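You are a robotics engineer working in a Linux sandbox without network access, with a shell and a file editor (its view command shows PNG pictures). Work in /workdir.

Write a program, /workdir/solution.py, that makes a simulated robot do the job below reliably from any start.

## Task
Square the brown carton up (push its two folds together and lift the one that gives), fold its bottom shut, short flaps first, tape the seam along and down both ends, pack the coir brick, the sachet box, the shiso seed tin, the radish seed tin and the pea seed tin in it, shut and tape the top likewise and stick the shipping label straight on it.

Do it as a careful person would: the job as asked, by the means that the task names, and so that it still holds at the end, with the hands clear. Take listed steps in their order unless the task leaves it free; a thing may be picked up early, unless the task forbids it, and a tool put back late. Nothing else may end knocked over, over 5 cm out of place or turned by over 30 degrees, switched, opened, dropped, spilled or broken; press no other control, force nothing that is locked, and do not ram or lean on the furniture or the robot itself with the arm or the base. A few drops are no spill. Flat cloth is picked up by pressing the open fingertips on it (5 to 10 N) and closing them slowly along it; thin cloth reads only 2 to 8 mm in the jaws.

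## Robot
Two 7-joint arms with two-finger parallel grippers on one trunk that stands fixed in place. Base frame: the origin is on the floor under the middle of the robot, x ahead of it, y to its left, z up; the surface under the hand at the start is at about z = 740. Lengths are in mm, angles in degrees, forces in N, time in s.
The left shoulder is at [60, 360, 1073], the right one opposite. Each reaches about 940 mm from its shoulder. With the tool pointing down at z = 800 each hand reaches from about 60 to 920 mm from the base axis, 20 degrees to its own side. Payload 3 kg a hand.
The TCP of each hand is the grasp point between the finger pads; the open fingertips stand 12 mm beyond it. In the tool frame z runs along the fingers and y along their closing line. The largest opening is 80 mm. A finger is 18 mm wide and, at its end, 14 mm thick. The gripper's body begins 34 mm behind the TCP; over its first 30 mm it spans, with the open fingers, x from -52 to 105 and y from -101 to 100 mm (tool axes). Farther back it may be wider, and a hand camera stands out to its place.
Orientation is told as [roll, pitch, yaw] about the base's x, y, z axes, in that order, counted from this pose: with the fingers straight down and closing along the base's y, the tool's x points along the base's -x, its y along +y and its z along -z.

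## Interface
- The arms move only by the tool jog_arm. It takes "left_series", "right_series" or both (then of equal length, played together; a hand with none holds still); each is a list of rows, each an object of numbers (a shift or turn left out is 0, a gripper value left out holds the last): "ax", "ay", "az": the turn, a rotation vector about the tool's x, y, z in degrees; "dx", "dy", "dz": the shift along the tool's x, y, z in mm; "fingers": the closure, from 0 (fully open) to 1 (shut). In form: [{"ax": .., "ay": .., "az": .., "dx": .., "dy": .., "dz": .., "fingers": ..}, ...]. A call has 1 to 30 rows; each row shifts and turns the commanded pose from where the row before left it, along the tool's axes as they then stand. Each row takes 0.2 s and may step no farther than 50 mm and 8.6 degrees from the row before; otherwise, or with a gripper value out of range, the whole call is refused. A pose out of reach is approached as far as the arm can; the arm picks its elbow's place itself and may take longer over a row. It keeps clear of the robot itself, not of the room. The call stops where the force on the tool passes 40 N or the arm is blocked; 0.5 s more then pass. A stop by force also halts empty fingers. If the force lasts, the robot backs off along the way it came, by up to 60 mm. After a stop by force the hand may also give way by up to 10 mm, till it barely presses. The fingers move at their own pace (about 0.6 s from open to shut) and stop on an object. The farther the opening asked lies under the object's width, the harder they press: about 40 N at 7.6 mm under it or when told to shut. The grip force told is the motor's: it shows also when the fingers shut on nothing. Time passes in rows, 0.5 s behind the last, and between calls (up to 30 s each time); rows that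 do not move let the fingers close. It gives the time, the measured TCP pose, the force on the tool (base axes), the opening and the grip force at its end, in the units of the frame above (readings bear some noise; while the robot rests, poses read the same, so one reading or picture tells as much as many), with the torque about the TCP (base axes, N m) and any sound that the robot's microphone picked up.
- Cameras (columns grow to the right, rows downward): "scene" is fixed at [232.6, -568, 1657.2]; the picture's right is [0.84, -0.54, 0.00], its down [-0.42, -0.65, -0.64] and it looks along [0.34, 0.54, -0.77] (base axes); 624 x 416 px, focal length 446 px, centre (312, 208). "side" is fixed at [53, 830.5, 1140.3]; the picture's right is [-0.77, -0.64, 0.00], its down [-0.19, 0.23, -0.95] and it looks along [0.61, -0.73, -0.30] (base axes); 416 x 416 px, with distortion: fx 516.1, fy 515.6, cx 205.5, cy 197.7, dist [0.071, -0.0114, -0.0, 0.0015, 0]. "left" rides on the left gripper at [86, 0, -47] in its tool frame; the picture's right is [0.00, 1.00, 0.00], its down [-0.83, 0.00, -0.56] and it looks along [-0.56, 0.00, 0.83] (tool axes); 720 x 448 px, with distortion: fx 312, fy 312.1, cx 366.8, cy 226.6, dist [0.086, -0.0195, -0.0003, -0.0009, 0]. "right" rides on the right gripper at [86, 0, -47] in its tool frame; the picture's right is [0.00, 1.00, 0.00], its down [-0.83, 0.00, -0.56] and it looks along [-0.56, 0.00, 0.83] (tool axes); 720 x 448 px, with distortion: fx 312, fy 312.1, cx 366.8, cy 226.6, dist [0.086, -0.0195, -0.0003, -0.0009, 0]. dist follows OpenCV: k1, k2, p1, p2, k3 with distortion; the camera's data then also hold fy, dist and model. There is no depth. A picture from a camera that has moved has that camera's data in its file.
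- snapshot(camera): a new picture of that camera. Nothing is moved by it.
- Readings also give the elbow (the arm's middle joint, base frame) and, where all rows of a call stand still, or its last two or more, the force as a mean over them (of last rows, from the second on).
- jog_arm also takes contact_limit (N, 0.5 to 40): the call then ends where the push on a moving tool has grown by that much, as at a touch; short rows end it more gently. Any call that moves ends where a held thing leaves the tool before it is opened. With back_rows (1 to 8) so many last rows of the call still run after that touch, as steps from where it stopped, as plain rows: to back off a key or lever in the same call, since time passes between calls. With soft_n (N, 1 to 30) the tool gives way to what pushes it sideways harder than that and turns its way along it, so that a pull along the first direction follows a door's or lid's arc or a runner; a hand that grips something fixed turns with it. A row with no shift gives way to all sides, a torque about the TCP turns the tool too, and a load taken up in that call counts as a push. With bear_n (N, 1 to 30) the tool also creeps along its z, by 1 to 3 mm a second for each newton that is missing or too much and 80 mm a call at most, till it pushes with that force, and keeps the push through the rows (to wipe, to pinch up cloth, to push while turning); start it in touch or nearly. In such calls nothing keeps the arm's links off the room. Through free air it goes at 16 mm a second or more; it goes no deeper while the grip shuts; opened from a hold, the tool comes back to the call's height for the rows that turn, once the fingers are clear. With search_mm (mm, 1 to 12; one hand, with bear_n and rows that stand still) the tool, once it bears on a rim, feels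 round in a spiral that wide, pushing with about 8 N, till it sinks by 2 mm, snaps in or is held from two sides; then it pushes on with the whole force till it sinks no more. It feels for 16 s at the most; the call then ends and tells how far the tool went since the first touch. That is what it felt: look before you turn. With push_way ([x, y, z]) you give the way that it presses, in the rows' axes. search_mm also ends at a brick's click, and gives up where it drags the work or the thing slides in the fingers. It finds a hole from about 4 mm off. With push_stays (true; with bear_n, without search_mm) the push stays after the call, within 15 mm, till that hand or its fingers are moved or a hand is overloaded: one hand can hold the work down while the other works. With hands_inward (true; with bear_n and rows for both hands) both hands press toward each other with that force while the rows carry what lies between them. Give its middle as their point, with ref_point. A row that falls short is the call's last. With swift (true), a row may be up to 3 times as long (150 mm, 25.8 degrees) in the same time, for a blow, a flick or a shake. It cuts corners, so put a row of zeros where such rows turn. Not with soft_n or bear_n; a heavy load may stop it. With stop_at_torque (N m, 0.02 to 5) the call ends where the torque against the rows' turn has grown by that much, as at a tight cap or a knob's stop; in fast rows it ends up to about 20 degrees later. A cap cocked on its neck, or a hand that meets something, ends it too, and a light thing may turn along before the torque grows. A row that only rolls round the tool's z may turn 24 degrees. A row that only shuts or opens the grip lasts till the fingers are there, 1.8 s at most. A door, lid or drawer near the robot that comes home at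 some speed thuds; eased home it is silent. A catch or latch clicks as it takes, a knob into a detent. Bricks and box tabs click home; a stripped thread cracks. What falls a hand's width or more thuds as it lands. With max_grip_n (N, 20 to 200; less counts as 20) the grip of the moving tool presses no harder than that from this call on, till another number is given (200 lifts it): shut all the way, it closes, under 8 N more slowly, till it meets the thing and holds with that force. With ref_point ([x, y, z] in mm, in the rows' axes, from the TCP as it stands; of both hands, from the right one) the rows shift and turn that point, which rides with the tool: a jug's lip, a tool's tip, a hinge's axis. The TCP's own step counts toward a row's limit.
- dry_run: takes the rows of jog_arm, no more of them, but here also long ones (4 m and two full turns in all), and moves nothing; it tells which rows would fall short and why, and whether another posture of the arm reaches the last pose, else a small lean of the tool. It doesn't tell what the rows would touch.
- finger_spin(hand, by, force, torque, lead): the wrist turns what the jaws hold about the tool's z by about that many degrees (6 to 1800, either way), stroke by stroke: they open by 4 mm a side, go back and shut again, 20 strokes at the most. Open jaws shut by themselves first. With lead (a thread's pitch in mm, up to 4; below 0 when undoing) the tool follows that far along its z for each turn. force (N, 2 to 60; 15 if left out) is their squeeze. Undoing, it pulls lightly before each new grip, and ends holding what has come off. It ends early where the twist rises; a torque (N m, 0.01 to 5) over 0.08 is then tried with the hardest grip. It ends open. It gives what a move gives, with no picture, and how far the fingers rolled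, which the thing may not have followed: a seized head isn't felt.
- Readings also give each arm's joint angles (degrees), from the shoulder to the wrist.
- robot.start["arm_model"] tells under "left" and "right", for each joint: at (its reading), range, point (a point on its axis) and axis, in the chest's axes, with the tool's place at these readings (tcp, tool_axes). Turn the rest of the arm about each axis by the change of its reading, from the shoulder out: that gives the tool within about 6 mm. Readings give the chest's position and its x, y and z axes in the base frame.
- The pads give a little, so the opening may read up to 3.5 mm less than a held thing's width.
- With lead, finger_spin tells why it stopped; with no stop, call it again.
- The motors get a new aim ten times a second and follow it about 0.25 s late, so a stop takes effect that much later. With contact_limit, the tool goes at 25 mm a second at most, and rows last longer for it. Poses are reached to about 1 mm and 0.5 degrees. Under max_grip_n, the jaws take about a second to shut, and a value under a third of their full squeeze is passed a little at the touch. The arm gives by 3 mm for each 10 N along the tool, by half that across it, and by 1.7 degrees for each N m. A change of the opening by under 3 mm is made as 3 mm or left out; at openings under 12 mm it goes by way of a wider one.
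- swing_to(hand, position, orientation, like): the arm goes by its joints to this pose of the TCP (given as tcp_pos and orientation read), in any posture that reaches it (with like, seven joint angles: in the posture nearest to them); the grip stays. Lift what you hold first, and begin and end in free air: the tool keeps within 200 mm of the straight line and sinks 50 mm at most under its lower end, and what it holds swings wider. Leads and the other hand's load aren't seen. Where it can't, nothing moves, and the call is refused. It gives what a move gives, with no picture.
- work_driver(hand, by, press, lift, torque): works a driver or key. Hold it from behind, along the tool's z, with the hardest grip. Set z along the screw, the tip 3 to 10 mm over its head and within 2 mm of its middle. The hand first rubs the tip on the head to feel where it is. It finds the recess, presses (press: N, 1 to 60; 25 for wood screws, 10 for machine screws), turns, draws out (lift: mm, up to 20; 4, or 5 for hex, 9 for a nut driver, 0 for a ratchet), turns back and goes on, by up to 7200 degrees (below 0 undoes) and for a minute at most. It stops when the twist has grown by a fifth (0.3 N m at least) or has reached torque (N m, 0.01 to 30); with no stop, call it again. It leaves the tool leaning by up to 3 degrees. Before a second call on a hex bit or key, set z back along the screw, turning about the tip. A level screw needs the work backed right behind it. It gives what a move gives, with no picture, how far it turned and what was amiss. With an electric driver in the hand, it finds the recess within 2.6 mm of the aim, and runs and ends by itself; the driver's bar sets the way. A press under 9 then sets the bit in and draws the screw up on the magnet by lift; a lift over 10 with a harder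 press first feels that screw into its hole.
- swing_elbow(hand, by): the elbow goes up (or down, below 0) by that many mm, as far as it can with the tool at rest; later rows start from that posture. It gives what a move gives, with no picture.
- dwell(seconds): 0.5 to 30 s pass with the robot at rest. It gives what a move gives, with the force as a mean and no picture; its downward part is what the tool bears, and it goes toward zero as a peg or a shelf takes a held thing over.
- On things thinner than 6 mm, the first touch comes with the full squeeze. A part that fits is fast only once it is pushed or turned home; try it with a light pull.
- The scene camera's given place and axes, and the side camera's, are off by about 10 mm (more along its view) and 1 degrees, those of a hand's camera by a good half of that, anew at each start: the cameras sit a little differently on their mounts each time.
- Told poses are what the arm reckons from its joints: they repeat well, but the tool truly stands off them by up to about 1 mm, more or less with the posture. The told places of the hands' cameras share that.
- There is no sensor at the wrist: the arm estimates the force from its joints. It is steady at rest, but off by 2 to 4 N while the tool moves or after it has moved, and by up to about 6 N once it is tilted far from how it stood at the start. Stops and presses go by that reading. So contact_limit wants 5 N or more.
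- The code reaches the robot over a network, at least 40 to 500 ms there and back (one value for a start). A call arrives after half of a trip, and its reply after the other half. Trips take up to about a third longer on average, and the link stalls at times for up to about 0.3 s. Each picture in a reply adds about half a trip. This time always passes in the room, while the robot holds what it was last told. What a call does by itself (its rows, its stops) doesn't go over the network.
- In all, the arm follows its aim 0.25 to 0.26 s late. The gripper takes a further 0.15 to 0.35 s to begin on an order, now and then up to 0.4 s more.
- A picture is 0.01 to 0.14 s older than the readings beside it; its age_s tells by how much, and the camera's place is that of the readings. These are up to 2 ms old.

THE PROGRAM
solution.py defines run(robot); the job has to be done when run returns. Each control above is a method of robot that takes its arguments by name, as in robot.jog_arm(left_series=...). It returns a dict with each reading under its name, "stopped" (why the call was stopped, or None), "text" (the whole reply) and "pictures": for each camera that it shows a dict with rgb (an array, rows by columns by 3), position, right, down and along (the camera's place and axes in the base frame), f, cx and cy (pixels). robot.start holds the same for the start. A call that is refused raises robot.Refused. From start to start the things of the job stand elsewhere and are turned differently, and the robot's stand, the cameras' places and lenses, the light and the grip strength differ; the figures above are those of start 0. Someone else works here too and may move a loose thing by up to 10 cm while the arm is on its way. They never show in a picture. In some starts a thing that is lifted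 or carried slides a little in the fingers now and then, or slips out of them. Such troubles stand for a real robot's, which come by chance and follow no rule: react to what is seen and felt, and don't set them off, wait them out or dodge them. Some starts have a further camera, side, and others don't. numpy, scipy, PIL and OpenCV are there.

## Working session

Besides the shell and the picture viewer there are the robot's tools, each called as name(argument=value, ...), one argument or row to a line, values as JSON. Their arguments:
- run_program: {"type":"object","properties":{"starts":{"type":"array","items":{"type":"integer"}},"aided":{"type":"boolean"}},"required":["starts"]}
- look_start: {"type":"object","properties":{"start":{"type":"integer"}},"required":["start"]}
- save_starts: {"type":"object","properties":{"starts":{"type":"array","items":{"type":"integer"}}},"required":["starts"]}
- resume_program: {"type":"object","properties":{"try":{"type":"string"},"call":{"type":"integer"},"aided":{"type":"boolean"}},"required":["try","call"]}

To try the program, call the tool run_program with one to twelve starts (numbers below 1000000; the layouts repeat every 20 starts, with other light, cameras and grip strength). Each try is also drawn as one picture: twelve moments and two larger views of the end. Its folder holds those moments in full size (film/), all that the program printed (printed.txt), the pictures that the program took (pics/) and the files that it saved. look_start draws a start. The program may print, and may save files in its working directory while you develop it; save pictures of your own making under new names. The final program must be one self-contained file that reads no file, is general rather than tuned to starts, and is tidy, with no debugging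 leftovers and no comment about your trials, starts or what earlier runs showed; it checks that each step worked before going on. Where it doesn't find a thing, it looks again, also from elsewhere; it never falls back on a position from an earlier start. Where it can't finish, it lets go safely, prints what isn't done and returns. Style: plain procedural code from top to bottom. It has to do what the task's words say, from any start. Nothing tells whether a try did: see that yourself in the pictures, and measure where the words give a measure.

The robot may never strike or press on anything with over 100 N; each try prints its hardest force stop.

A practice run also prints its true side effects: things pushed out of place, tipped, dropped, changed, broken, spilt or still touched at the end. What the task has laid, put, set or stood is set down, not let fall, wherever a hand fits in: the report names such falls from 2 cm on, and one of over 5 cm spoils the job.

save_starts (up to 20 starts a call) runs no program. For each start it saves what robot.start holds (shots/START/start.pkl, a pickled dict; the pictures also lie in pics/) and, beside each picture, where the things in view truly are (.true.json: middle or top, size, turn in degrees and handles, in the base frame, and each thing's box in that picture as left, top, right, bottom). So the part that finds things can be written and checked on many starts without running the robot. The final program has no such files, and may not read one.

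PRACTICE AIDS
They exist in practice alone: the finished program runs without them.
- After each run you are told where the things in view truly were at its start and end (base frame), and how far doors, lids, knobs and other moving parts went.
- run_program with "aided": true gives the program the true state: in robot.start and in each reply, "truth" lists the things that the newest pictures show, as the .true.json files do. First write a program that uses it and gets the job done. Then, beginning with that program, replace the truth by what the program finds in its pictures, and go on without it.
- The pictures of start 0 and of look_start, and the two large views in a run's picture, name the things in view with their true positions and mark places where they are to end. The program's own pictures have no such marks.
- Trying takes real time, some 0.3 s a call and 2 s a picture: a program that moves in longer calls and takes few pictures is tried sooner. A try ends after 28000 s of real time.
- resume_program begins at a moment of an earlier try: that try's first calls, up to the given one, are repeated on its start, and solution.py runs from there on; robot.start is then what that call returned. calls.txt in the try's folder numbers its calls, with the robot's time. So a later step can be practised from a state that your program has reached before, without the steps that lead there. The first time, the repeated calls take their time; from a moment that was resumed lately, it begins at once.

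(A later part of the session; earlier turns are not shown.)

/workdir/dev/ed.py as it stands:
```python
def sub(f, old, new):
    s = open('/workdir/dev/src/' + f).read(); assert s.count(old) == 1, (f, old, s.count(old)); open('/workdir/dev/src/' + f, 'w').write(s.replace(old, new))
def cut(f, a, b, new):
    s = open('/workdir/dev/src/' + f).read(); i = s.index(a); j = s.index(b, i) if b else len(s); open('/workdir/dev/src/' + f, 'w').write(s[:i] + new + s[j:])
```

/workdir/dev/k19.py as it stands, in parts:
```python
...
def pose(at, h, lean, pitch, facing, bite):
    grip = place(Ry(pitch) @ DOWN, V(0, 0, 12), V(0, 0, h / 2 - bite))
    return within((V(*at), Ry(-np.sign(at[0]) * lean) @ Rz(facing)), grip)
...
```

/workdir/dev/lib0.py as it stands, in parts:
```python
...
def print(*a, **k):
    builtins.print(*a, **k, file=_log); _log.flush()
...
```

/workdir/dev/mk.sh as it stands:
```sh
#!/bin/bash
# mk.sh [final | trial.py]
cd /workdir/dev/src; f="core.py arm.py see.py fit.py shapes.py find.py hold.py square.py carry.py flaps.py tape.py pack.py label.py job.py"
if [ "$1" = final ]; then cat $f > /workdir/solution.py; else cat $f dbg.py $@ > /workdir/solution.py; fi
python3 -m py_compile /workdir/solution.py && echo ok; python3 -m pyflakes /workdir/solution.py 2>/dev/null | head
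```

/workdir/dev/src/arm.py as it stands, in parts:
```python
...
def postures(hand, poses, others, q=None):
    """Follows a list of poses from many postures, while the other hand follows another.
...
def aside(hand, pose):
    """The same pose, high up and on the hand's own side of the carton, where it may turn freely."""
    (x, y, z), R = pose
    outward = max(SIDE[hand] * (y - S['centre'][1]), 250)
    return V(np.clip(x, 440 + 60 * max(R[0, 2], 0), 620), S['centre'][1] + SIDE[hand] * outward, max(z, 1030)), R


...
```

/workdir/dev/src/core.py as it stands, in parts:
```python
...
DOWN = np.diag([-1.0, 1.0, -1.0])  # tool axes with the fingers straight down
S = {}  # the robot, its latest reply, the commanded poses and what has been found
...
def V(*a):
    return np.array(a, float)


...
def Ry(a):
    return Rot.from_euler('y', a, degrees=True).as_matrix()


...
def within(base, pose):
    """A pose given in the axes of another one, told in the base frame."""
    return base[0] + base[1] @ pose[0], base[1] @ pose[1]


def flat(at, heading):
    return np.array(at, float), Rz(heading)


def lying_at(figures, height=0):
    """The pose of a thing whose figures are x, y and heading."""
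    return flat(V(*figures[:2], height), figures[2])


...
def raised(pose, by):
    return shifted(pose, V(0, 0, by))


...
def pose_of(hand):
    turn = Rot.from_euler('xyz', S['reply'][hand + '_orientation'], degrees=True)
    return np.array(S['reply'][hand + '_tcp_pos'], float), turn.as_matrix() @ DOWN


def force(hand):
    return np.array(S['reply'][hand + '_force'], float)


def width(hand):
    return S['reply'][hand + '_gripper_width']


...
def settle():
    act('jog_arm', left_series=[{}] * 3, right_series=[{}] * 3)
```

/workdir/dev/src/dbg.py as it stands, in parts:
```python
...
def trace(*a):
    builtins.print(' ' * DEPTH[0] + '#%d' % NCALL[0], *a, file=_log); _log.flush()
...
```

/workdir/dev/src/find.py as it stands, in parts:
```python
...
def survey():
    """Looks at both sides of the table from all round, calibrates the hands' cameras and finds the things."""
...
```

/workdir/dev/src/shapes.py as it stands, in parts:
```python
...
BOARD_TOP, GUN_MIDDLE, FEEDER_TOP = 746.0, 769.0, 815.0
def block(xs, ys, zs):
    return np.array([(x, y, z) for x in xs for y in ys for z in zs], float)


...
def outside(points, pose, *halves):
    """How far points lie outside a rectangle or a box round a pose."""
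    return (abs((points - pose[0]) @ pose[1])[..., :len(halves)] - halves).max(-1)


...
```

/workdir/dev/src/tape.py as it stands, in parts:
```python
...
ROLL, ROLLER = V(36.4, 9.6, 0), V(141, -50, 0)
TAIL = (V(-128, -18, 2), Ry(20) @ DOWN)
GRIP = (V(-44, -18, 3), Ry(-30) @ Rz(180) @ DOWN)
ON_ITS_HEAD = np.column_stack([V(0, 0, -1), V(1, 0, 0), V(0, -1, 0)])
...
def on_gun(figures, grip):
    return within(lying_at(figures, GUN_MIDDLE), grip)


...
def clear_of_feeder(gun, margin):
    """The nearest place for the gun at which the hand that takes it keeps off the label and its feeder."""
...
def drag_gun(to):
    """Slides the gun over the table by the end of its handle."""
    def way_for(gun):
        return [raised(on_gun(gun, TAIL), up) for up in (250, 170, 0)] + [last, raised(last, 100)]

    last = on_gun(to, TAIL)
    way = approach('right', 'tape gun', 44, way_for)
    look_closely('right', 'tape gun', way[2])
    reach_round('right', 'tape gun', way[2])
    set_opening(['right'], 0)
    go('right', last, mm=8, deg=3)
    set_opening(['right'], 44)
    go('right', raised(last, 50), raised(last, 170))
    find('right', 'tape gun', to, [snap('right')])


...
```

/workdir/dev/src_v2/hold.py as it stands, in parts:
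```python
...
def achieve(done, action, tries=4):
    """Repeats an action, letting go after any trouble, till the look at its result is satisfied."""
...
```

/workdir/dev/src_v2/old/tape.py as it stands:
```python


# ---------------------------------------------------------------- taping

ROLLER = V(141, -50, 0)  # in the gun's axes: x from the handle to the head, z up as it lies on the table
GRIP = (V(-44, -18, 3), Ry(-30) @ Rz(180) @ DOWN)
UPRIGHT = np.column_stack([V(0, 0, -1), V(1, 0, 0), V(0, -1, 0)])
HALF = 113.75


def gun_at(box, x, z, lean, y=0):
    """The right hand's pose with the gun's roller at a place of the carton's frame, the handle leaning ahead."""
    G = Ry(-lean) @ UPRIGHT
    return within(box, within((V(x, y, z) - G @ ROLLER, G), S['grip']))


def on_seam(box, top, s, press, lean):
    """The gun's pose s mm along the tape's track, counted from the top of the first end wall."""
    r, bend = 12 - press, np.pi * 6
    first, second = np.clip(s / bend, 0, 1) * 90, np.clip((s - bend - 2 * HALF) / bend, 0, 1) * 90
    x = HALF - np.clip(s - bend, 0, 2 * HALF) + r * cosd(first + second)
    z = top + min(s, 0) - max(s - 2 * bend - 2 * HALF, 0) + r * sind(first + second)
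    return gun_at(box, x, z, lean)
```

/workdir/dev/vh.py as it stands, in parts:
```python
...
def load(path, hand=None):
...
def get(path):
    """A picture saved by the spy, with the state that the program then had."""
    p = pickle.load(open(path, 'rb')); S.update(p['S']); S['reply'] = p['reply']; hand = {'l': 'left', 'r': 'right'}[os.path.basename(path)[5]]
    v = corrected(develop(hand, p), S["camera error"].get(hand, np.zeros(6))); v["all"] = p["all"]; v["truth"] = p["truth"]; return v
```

```bash
cd /workdir/dev; cat vh.py | head -40; cat src/find.py; grep -n "LABEL\b" src/shapes.py; python3 - <<'EOF'
import pickle
d=pickle.load(open('truth_all.pkl','rb')); print(type(d), list(d)[:3] if isinstance(d,dict) else len(d))
k=list(d)[0] if isinstance(d,dict) else 0
print(type(d[k]), list(d[k])[:30])
EOF
```

```text
import warnings; warnings.filterwarnings('ignore')
# offline vision harness
import os; os.environ['OMP_NUM_THREADS']='1'; os.environ['OPENBLAS_NUM_THREADS']='1'
import pickle, glob, sys, time
for _f in ('core', 'see', 'fit', 'shapes', 'find', 'tape', 'pack', 'label'):
    if os.path.exists('/workdir/dev/src/%s.py' % _f): exec(compile(open('/workdir/dev/src/%s.py' % _f).read(), _f, 'exec'))
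cv2.setNumThreads(1)
np.set_printoptions(precision=1, suppress=True, linewidth=200)
def trace(*a): pass
S['at'] = {}; S['camera error'] = {h: np.zeros(6) for h in HANDS}; S['grey'] = {h: np.ones(3) for h in HANDS}
def load(path, hand=None):
    p = pickle.load(open(path, 'rb'))
    st = p['state']
    hand = min(HANDS, key=lambda h: np.linalg.norm(st[h][0] + st[h][1] @ V(86, 0, -47) - p['position']))
    name = os.path.basename(path)
    w = p.get('opening')
    if w is None:
        w = 80 if name.startswith(('sv', 'label')) else 44 if name.startswith('gunnear') else 22 if name.startswith(('grip', 'near', 'back')) else 52 if name.startswith(('held', 'in')) else 70
        if name.startswith(('box', 'done')) and p['rgb'][370:400, 350:385].mean() < 0.45 * np.median(p['rgb'][:100, 300:420]): w = 0
    S['reply'] = {hand + '_tcp_pos': st[hand][0], hand + '_orientation': Rot.from_matrix(st[hand][1] @ DOWN).as_euler('xyz', degrees=True), hand + '_gripper_width': w}
    v = corrected(develop(hand, p), S['camera error'][hand]); v['truth'] = {t['name']: t for t in p['truth'] or []}; v['all'] = p['all']; v['state'] = st; v['path'] = path
    return v
def use(run):
    c = pickle.load(open(run + '/cal2.pkl', 'rb')); S['camera error'] = c['camera error']; S['grey'] = c['grey']
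SURVEYS = sorted(glob.glob('/workdir/runs/09[67]_start1??'))
FULL = sorted(glob.glob('/workdir/runs/09[45]_start*'))
def draw(v, parts, colour=None, z=2, crop=True):
    im = np.clip(v['rgb'] / S['grey'][v['hand']] * 110, 0, 255).astype(np.uint8)[:, :, ::-1]
    im = cv2.resize(im, None, fx=z, fy=z, interpolation=cv2.INTER_CUBIC)
    b, n, px, ok, _ = edges(parts, v, colour, 3)
    P = project(v, b @ np.concatenate(parts))
    for p, q, o in zip(P, px, ok):
        good = o > 0 and np.linalg.norm(p - q) < 1.3
        cv2.circle(im, tuple(np.int32((p + .5) * z - .5 + .5)), 1, (0, 255, 0) if good else (255, 0, 255), -1)
    if crop and len(P):
        lo = np.maximum(P.min(0) - 25, 0).astype(int) * z; hi = (P.max(0) + 25).astype(int) * z
        im = im[lo[1]:hi[1], lo[0]:hi[0]]
    return im
def show(ims, cols=4, w=480):
    ims = [cv2.resize(i, None, fx=min(w / i.shape[1], w * .8 / i.shape[0]), fy=min(w / i.shape[1], w * .8 / i.shape[0]), interpolation=cv2.INTER_AREA) for i in ims]


# ---------------------------------------------------------------- looking for things

FITS = 0.6  # a thing counts as found where it fits better than this
VIEWPOINTS = [(V(-120, 0, 290), 0), (V(-10, 110, 270), -70), (V(-190, 40, 240), -15), (V(-10, -110, 270), 70), (V(30, 0, 290), 0)]
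LOW_VIEWPOINTS = [(V(-154, 184, 220), -50), (V(0, 240, 220), -90), (V(184, 154, 220), -125)]


def looking_at(hand, target, viewpoint, farthest=580):
    """The pose in which a hand's camera looks at a place from a viewpoint: an offset from it, and a heading."""
    offset, heading = viewpoint[0] * V(1, SIDE[hand], 1), viewpoint[1] * SIDE[hand]
    target = np.clip(V(*target[:2], 770), V(460, -480, 0), V(farthest, 450, 999))
    return place(frame(-offset, Rz(heading) @ V(-1, 0, 0)) @ Ry(34.2), V(86, 0, -47), target + offset)


def look_round(targets, viewpoints, farthest=580):
    """Takes pictures from these viewpoints round each hand's target."""
    ways = {hand: [looking_at(hand, target, viewpoint, farthest) for viewpoint in viewpoints] for hand, target in targets.items()}
    get_ready(ways)
    views = {hand: [] for hand in ways}
    for k in range(len(viewpoints)):
        with suppress(FellShort):
            move({hand: [way[k]] for hand, way in ways.items()})
        for hand in ways:
            views[hand].append(snap(hand))
    return views


def look_of(name):
    return S['upturned'].get(name, LOOKS[name])


def find(hand, name, guess, views, reach=130):
    """Finds a thing in these pictures or else in new ones from elsewhere, and notes where it is."""
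    look = look_of(name)
    quality, figures = locate(look, guess, views, reach)
    for viewpoint in VIEWPOINTS:
        if quality < FITS:
            ready(hand, [looking_at(hand, guess, viewpoint)])
            quality, figures = locate(look, guess, [snap(hand)], 250)
    if quality < FITS:
        raise Trouble('the %s is not to be seen' % name)
    S['at'][name] = figures


def approach(hand, name, opening, way_for):
    """Takes a hand through the first two poses of the way to a thing, till that is seen to stay in place. Gives the way."""
    stays = False
    for _ in range(5):
        was = S['at'][name]
        ready(hand, way_for(was))
        go(hand, way_for(was)[1], opening=opening)
        if stays:
            return way_for(was)
        settle()
        there = S['reply']
        find(hand, name, was, [snap(hand)])
        stays = (abs(S['at'][name] - was) < 8).all()
        if stays and S['reply'] is there:
            return way_for(S['at'][name])
    raise Trouble('the %s does not stay in its place' % name)


def table_grey(views, middle):
    grid = plan_grid(V(*middle[:2], TABLE), 220, 10)
    colours = [sample(view['rgb'], project(view, grid))[sample(view['seen'], project(view, grid)) > 0.9] for view in views]
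    return np.median(np.concatenate(colours), 0)


def calibrate(hand, names, guess, views):
    """Learns how a hand's camera is off, from the things that show clearly in its views. Gives the views corrected."""
    S['grey'][hand] = table_grey(views, guess)
    found = [(LOOKS[name], *locate(LOOKS[name], S['at'].get(name, guess), views[:1], 160)) for name in names]
    clear = [(thing, figures) for thing, quality, figures in found if quality > FITS]
    things, guesses = zip((LOOKS['flat'], carton_guess('flat')), *clear)
    _, errors, share = fit_all(things, guesses, views)
    if share < 0.3 or len(things) < 2:
        raise Trouble('the views of the %s camera do not agree' % hand)
    S['camera error'][hand] = errors[hand]
    return [corrected(view, errors[hand]) for view in views]


def survey():
    """Looks at both sides of the table from all round, calibrates the hands' cameras and finds the things."""
    middles = {hand: V(540, 370 * SIDE[hand], 0) for hand in HANDS}
    S['at'], S['camera error'] = {}, {}
    ready_both([[looking_at(hand, middles[hand], (V(-150, 0, 310), 0)) for hand in HANDS]])
    set_opening(HANDS, 80)
    first = {hand: [snap(hand)] for hand in HANDS}
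    S['grey'] = {hand: table_grey(first[hand], middles[hand]) for hand in HANDS}
    middles['left'] = np.median([locate(LOOKS[name], middles['left'], first['left'], 250)[1] for name in GOODS], 0) * V(1, 1, 0)
    find('right', 'tape gun', middles['right'], first['right'], 250)
    find('right', 'label', S['at']['tape gun'] * V(1, 1, 0) + V(25, -175, 0), first['right'], 75)
    middles['right'], S['shelf'] = (S['at']['tape gun'] + S['at']['label']) / 2, S['at']['label'][0] + 45
    views = look_round(middles, VIEWPOINTS)
    find_carton()
    for hand, names in ('left', list(GOODS)), ('right', ['tape gun', 'label']):
        views[hand] = calibrate(hand, names, middles[hand], views[hand])
        for name in names:
            find(hand, name, S['at'].get(name, middles[hand]), views[hand], 160)
    under_goods = V(*np.mean([S['at'][name][:2] for name in GOODS], 0), S['at']['sachet box'][2])
    find('left', 'picking board', under_goods, views['left'], 60)
    x, gun = S['at']['label'][0], clear_of_feeder(S['at']['tape gun'], 3)
    S['spot'], S['gun home'], S['seen at'] = V(np.clip(550, x - 100, x + 15), gun[1] + 272, 0), S['at']['tape gun'].copy(), None


def carton_guess(form):
    return V(*S['centre'][:2], S['heading'], S['skew'], *S['flaps'])[:len(LOOKS[form]['spread'])]


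def silhouette(parts, view):
    solid = np.zeros_like(view['seen'])
    for part in parts:
        cv2.fillConvexPoly(solid, cv2.convexHull(np.int32(project(view, part).clip(-2000, 2000) * 16)), 1, shift=4)
    return solid


def past(parts, view):
    """The same picture, with what these parts cover masked out."""
    return dict(view, seen=view['seen'] * (1 - silhouette(parts, view)))


def carton_top():
    body, *top_flaps = LOOKS[S['form']]['shape'](*carton_guess(S['form']))
    return [body[1::2], *top_flaps]


def coverage(parts, views, colour):
    """The pixels of a colour that the parts cover, less those of other colours."""
    return sum(np.vdot(silhouette(parts, view) * view['seen'], likeness(view, colour) - 0.5) for view in views)


def locate_carton(form, views, reach, turn):
    """Finds the carton in one of its forms, and tries every angle for each flap on its top."""
    _, figures = locate(dict(LOOKS[form], turn=turn), carton_guess(form), views, reach)
    for k in range(4, len(figures)):
        trials = [np.where(np.arange(8) == k, angle, figures) for angle in [figures[k], *range(-90, 91, 6)]]
        scores = [coverage(LOOKS[form]['shape'](*trial), views, 'card') for trial in trials]
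        if max(scores) > scores[0] + 150:
            figures = trials[np.argmax(scores)]
    return *fit(LOOKS[form], figures, views), form


def look_at_carton(forms, shift, reach, turn):
    """Looks down on the carton from both sides, and notes how it stands if it fits one of these forms."""
    ready_both([[(S['centre'] + V(shift, 230 * side, 1075), Rx(-20 * side) @ Rz(-90 * side) @ DOWN) for side in (1, -1)]])
    set_opening(['left'] if S['pinching'] else HANDS, 80)
    S['views'] = [snap(hand) for hand in HANDS]
    quality, figures, form = max((locate_carton(form, S['views'], reach, turn) for form in forms), key=lambda found: found[0])
    if quality > FITS:
        x, y, heading, skew, *angles = np.pad(figures, (0, 8 - len(figures)))
        S.update(centre=V(x, y, 0), heading=nearest(heading, -5, 180), skew=skew, flaps=np.minimum(angles, 90))
        S['form'], S['top'], S['seen at'] = form, TOPS.get(form), S['reply']


def find_carton(*new_forms):
    """Gives the carton's pose. If a hand has moved since it was last seen, looks for it, in its last form or a new one."""
    for scope in ((-20, 130, 36), (-80, 250, 90), (30, 250, 90)):
        if S['seen at'] is not S['reply']:
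            look_at_carton({S['form'], *new_forms}, *scope)
    if S['seen at'] is not S['reply']:
        raise Trouble('the carton is not to be seen')
    return flat(S['centre'], S['heading'])


def has_form(form):
    find_carton(form)
    return S['form'] == form


def make_sure_of_carton():
    """Looks from where the hands are whether someone has moved the carton."""
    guess = carton_guess(S['form'])
    quality, figures = locate(LOOKS[S['form']], guess, [snap(hand) for hand in HANDS])
    if quality > 0.5 and np.linalg.norm(figures[:2] - guess[:2]) > 12:
        raise Trouble('the carton has been moved')
66:LABEL = block((-50.3, 50.3), (-38.3, 38.3), (0,))
83:    'label': rigid('white', 0.95, 36, LABEL + V(0, 0, FEEDER_TOP)),
<class 'dict'> [0, 1, 2]
<class 'dict'> ['brown carton', 'coir brick', 'brown carton inside', 'sachet box', 'shiso seed tin', 'radish seed tin', 'pea seed tin', 'shipping label', 'picking board', 'brown carton back bottom flap', 'brown carton right bottom flap', 'brown carton front bottom flap', 'brown carton back wall', 'brown carton left bottom flap', 'brown carton left wall', 'brown carton back top flap']
```

```bash
cd /workdir/dev; cat > tl.py <<'EOF'
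exec(open('vh.py').read())
exec(open('src/arm.py').read())
import json
L = {}
for d in sorted(glob.glob('/workdir/runs/*_start*')):
    f = d + '/log.txt'
    if not os.path.exists(f): continue
    st = sorted(glob.glob(d + '/state*.pkl'), key=lambda p: int(p.split('state')[-1][:-4]))
    if len(st) < 3 or not st[0].endswith('state0.pkl'): continue
    s, tr = pickle.load(open(st[2], 'rb'))
    if 'gun home' in s: L[int(d.split('start')[1]) % 20] = (d, s)
pickle.dump(L, open('tl.pkl', 'wb'))
body = block(np.linspace(-30, 30, 7), np.linspace(-101, 101, 41), np.linspace(-100, -34, 12))
def clear(pose):
    pts = np.vstack([pose[0] + V(0, 0, up) + body @ pose[1].T for up in (0, 10, 20, 30)])
    lab = lying_at(S['at']['label'])
    a = outside(pts, lab, 50.3, 38.3, FEEDER_TOP); b = outside(pts, within(lab, flat(V(36, 0, 0), 0)), 56, 60, FEEDER_TOP)
    return a.min(), b.min()
for k in sorted(L):
    S.update(L[k][1]); gun = S['gun home']; to = clear_of_feeder(gun, 3)
    print(k, gun, S['at']['label'], 'rel', gun[:2] - S['at']['label'][:2], 'drag' if not np.array_equal(clear_of_feeder(gun, -1), gun) else '    ',
      [np.array(clear(on_gun(gun, (V(x, -18, z), Ry(p) @ DOWN)))).round().tolist() for x, z, p in ((-128, 2, 20), (-134, 10, 15), (-138, 10, 20), (-136, 10, 8))])
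EOF
python3 tl.py; grep -n "def outside" -A8 src/*.py
```

```text
1 [ 545.2 -280.2   10.3] [ 513.1 -456.2   -9.4] rel [ 32.1 175.9] drag [[-3.0, 10.0], [-3.0, 20.0], [-3.0, 20.0], [2.0, 29.0]]
3 [ 650.6 -330.    13.3] [ 662.7 -516.5    8.5] rel [-12.1 186.5] drag [[21.0, 26.0], [21.0, 38.0], [21.0, 36.0], [22.0, 48.0]]
6 [ 630.  -235.9    7.8] [ 649.2 -407.1   -4.7] rel [-19.2 171.2] drag [[27.0, 51.0], [39.0, 65.0], [36.0, 61.0], [49.0, 78.0]]
8 [ 605.7 -350.     9.9] [ 622.5 -500.1   -0.1] rel [-16.9 150.1] drag [[19.0, 41.0], [30.0, 54.0], [29.0, 51.0], [40.0, 67.0]]
9 [ 505.6 -399.7    9.9] [ 522.7 -549.4   -0. ] rel [-17.1 149.7] drag [[19.0, 41.0], [30.0, 55.0], [29.0, 51.0], [41.0, 68.0]]
11 [ 606.4 -323.5   12.5] [ 660.5 -506.7   -3.4] rel [-54.1 183.2]      [[45.0, 75.0], [58.0, 88.0], [55.0, 85.0], [71.0, 101.0]]
13 [ 455.2 -299.4    9.9] [ 487.4 -460.7   -4.7] rel [-32.2 161.3] drag [[33.0, 59.0], [45.0, 72.0], [42.0, 69.0], [55.0, 85.0]]
14 [ 598.6 -289.3    9.9] [ 672.  -456.4   -8.7] rel [-73.5 167.2]      [[72.0, 102.0], [85.0, 115.0], [81.0, 112.0], [97.0, 128.0]]
15 [ 550.9 -279.7   13.1] [ 621.9 -470.5   10.7] rel [-71.  190.8]      [[45.0, 75.0], [58.0, 88.0], [55.0, 85.0], [71.0, 102.0]]
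16 [ 605.  -249.7   10. ] [ 622.6 -399.3    0.1] rel [-17.6 149.6] drag [[19.0, 41.0], [31.0, 55.0], [29.0, 51.0], [41.0, 68.0]]
18 [ 602. -327.    9.] [ 623.2 -508.2    5.5] rel [-21.2 181.2]      [[21.0, 42.0], [31.0, 55.0], [30.0, 52.0], [41.0, 69.0]]
19 [ 528.6 -283.6   13.4] [ 571.9 -449.8   -0.2] rel [-43.3 166.1] drag [[33.0, 60.0], [46.0, 73.0], [42.0, 69.0], [56.0, 86.0]]
src/shapes.py:27:def outside(points, pose, *halves):
src/shapes.py-28-    """How far points lie outside a rectangle or a box round a pose."""
src/shapes.py-29-    return (abs((points - pose[0]) @ pose[1])[..., :len(halves)] - halves).max(-1)
src/shapes.py-30-
src/shapes.py-31-
src/shapes.py-32-def off_board(points):
src/shapes.py-33-    return outside(points, lying_at(S['at']['picking board']), 95, 140)
src/shapes.py-34-
src/shapes.py-35-
```

```bash
cd /workdir/dev; cat > tl2.py <<'EOF'
exec(open('vh.py').read())
exec(open('src/arm.py').read())
import json
rows = {}
for f in glob.glob('/workdir/shots/*/*.true.json') + glob.glob('/workdir/shots/*/pics/*.true.json'):
    k = int(f.split('/')[3]) % 20
    j = json.load(open(f)); j = j if isinstance(j, list) else j.get('things', j.get('truth'))
    for t in j: rows.setdefault(k, {})[t['name']] = t
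for d in sorted(glob.glob('/workdir/runs/*_start*')):
    k = int(d.split('start')[1]) % 20
    if 'red tape gun' in rows.get(k, {}) and 'shipping label' in rows[k]: continue
    for f in sorted(glob.glob(d + '/*.pkl'))[:40]:
        try: p = pickle.load(open(f, 'rb'))
        except Exception: continue
        if isinstance(p, dict) and p.get('truth'):
            for t in p['truth']: rows.setdefault(k, {}).setdefault(t['name'], t)
body = block(np.linspace(-30, 30, 7), np.linspace(-101, 101, 41), np.linspace(-100, -34, 34))
def clear(pose):
    pts = np.vstack([pose[0] + V(0, 0, up) + body @ pose[1].T for up in range(0, 50, 5)])
    pts = pts[pts[:, 2] < FEEDER_TOP + 1]
    lab = lying_at(S['at']['label'])
    return min(outside(pts, lab, 50.3, 38.3).min(initial=99), outside(pts, within(lab, flat(V(36, 0, 0), 0)), 56, 60).min(initial=99))
out = {}
for k in sorted(rows):
    g, l = rows[k]['red tape gun'], rows[k]['shipping label']
    gun = V(*g['centre'][:2], g['yaw']); S['at']['label'] = V(*l['centre'][:2], l['yaw'] + 90); out[k] = gun, S['at']['label']
    print(k, gun, S['at']['label'], 'rel', gun[:2] - S['at']['label'][:2], 'drag' if not np.array_equal(clear_of_feeder(gun, -1), gun) else '    ',
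      [round(clear(on_gun(gun, (V(x, -18, z), Ry(p) @ DOWN)))) for x, z, p in ((-128, 2, 20), (-134, 10, 15), (-138, 10, 20), (-138, 12, 12), (-136, 10, 8))])
pickle.dump(out, open('tl2.pkl', 'wb'))
EOF
python3 tl2.py
```

```text
0 [ 574. -287.    9.] [ 639. -457.  -11.] rel [-65. 170.]      [80, 93, 92, 99, 99]
1 [ 544. -280.   10.] [ 512. -456.   -9.] rel [ 32. 176.] drag [-3, -3, -3, 1, 2]
2 [ 500. -290.   13.] [ 523. -452.   -2.] rel [-23. 162.] drag [25, 37, 37, 44, 45]
3 [ 651. -331.   13.] [ 662. -518.    8.] rel [-11. 187.] drag [21, 21, 21, 24, 25]
4 [ 468. -244.   12.] [ 533. -408.   -2.] rel [-65. 164.]      [69, 82, 82, 89, 89]
5 [ 498. -236.   11.] [ 483. -409.    0.] rel [ 15. 173.] drag [1, 3, 3, 10, 11]
6 [ 630. -236.    8.] [ 649. -406.   -5.] rel [-19. 170.] drag [35, 47, 47, 54, 55]
7 [ 455. -250.   10.] [ 472. -400.    0.] rel [-17. 150.] drag [25, 38, 37, 44, 45]
8 [ 605. -350.   10.] [ 622. -500.    0.] rel [-17. 150.] drag [25, 38, 37, 44, 45]
9 [ 505. -400.   10.] [ 522. -550.    0.] rel [-17. 150.] drag [25, 38, 37, 44, 45]
10 [ 620. -154.   10.] [ 700. -362.    5.] rel [-80. 208.]      [81, 94, 93, 99, 99]
11 [ 607. -323.   13.] [ 660. -506.   -4.] rel [-53. 183.]      [57, 70, 69, 76, 77]
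12 [ 591. -386.    9.] [ 622. -550.    0.] rel [-31. 164.] drag [41, 54, 54, 61, 62]
13 [ 455. -300.   10.] [ 488. -461.   -4.] rel [-33. 161.] drag [43, 55, 55, 62, 63]
14 [ 598. -289.   10.] [ 672. -456.   -9.] rel [-74. 167.]      [86, 98, 98, 99, 99]
15 [ 550. -280.   13.] [ 621. -471.   11.] rel [-71. 191.]      [59, 72, 71, 79, 79]
16 [ 605. -250.   10.] [ 622. -400.    0.] rel [-17. 150.] drag [25, 38, 37, 44, 45]
17 [ 490. -287.    9.] [ 550. -454.   -4.] rel [-60. 167.]      [72, 85, 85, 92, 93]
18 [ 601. -327.    9.] [ 621. -508.    5.] rel [-20. 181.]      [25, 38, 38, 45, 46]
19 [ 528. -284.   14.] [ 572. -450.    0.] rel [-44. 166.] drag [43, 55, 55, 62, 63]
```

```bash
cd /workdir/dev; cat > tl3.py <<'EOF'
exec(open('vh.py').read())
exec(open('src/arm.py').read())
L = pickle.load(open('tl.pkl', 'rb')); P = pickle.load(open('tl2.pkl', 'rb'))
s, tr = pickle.load(open('/workdir/runs/136_start521/state184.pkl', 'rb')); S.update(s)
p = pickle.load(open(sorted(glob.glob('/workdir/runs/136_start521/p0189*'))[0], 'rb')); S['reply'] = p['reply']; S['left'] = pose_of('left')
body = block(np.linspace(-30, 30, 7), np.linspace(-101, 101, 41), np.linspace(-100, -34, 34))
def clear(pose):
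    pts = np.vstack([pose[0] + V(0, 0, up) + body @ pose[1].T for up in range(0, 50, 5)])
    lab = lying_at(S['at']['label'])
    return min(outside(pts, lab, 50.3, 38.3, FEEDER_TOP).min(initial=99), outside(pts, within(lab, flat(V(36, 0, 0), 0)), 56, 60, FEEDER_TOP).min(initial=99))
opts = ((-128, 2, 20), (-138, 14, 20), (-138, 14, 12), (-138, 14, 6), (-138, 16, 0))
for k in sorted(P):
    gun, S['at']['label'] = P[k]; S['shelf'] = P[k][1][0] + 45
    if np.array_equal(clear_of_feeder(gun, -1), gun): continue
    to = clear_of_feeder(gun, 3); r = []
    for x, z, pitch in opts:
        T = (V(x, -18, z), Ry(pitch) @ DOWN); last = on_gun(to, T)
        way = [raised(on_gun(gun, T), up) for up in (250, 170, 0)] + [last, raised(last, 100)]
        way = [aside('right', way[0]), *way, aside('right', way[-1])]
        least = postures('right', way, [S['left']] * len(way))[1]
        b = least.min(1).argmax()
        r.append('%3.0f/%-2d c%3.0f' % (least[b].min(), least[b].argmin(), clear(on_gun(gun, T))))
    print('%2d' % k, gun, *r, sep='  ')
EOF
python3 tl3.py
```

```text
 1  [ 544. -280.   10.]   28/3  c -3   27/3  c -3   22/3  c  2   18/3  c  5   15/3  c  9
 2  [ 500. -290.   13.]   21/3  c 19   20/3  c 29   15/3  c 37   11/1  c 44    7/3  c 52
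 3  [ 651. -331.   13.]   43/10 c 21   42/3  c 21   40/3  c 21   37/3  c 26   33/3  c 32
 5  [ 498. -236.   11.]   23/3  c  1   21/3  c  4   16/3  c  9   13/3  c 13   10/1  c 18
 6  [ 630. -236.    8.]   42/3  c 26   41/13 c 36   38/3  c 46   35/3  c 53   32/3  c 62
 7  [ 455. -250.   10.]   15/3  c 19   14/3  c 29    9/3  c 37    5/3  c 44    2/3  c 52
 8  [ 605. -350.   10.]   37/3  c 19   36/3  c 29   31/1  c 37   27/3  c 44   24/3  c 52
 9  [ 505. -400.   10.]   21/3  c 19   20/3  c 29   15/3  c 37   11/3  c 44    8/3  c 52
12  [ 591. -386.    9.]   37/3  c 30   35/3  c 41   30/3  c 51   27/1  c 59   23/3  c 69
13  [ 455. -300.   10.]   15/3  c 32   13/3  c 42    8/3  c 52    4/3  c 60   -0/3  c 70
16  [ 605. -250.   10.]   39/3  c 19   38/3  c 29   33/3  c 37   30/3  c 44   26/1  c 52
19  [ 528. -284.   14.]   27/3  c 32   26/3  c 42   21/3  c 52   18/3  c 60   14/3  c 70
```

```bash
cd /workdir/dev; python3 - <<'EOF'
from ed import *
sub('tape.py', "TAIL = (V(-128, -18, 2), Ry(20) @ DOWN)\n", "")
sub('tape.py', '''    """Slides the gun over the table by the end of its handle."""
    def way_for(gun):
        return [raised(on_gun(gun, TAIL), up) for up in (250, 170, 0)] + [last, raised(last, 100)]

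    last = on_gun(to, TAIL)
''', '''    """Slides the gun over the table by the end of its handle. The hand stands as upright as the arm allows, to clear the label."""
    def way_for(gun):
        return [raised(on_gun(gun, tail), up) for up in (250, 170, 0)] + [last, raised(last, 100)]

    tail = V(-138, -18, 15), Ry(np.interp(min(to[0], S['at']['tape gun'][0]), (440, 525), (20, 0))) @ DOWN
    last = on_gun(to, tail)
''')
EOF
grep -n TAIL src/*.py; cat > src/t1.py <<'EOF'
def trial():
    survey()
    for k in range(2):
        to = clear_of_feeder(S['at']['tape gun'], 3) if k == 0 else S['gun home']
        trace('to', to)
        achieve(lambda: np.linalg.norm(S['at']['tape gun'] - to) < 3, lambda: drag_gun(to), 2)
_rr = reach_round
def reach_round(hand, name, pick):
    _rr(hand, name, pick); settle(); trace('round', force(hand), S['reply']['right_torque'])
_so = set_opening
def set_opening(hands, opening):
    if hands == ['right'] and opening == 44: settle(); trace('dragged', force('right'), S['reply']['right_torque'], width('right'))
    _so(hands, opening)
EOF
./mk.sh t1.py
```

```text
ok
```

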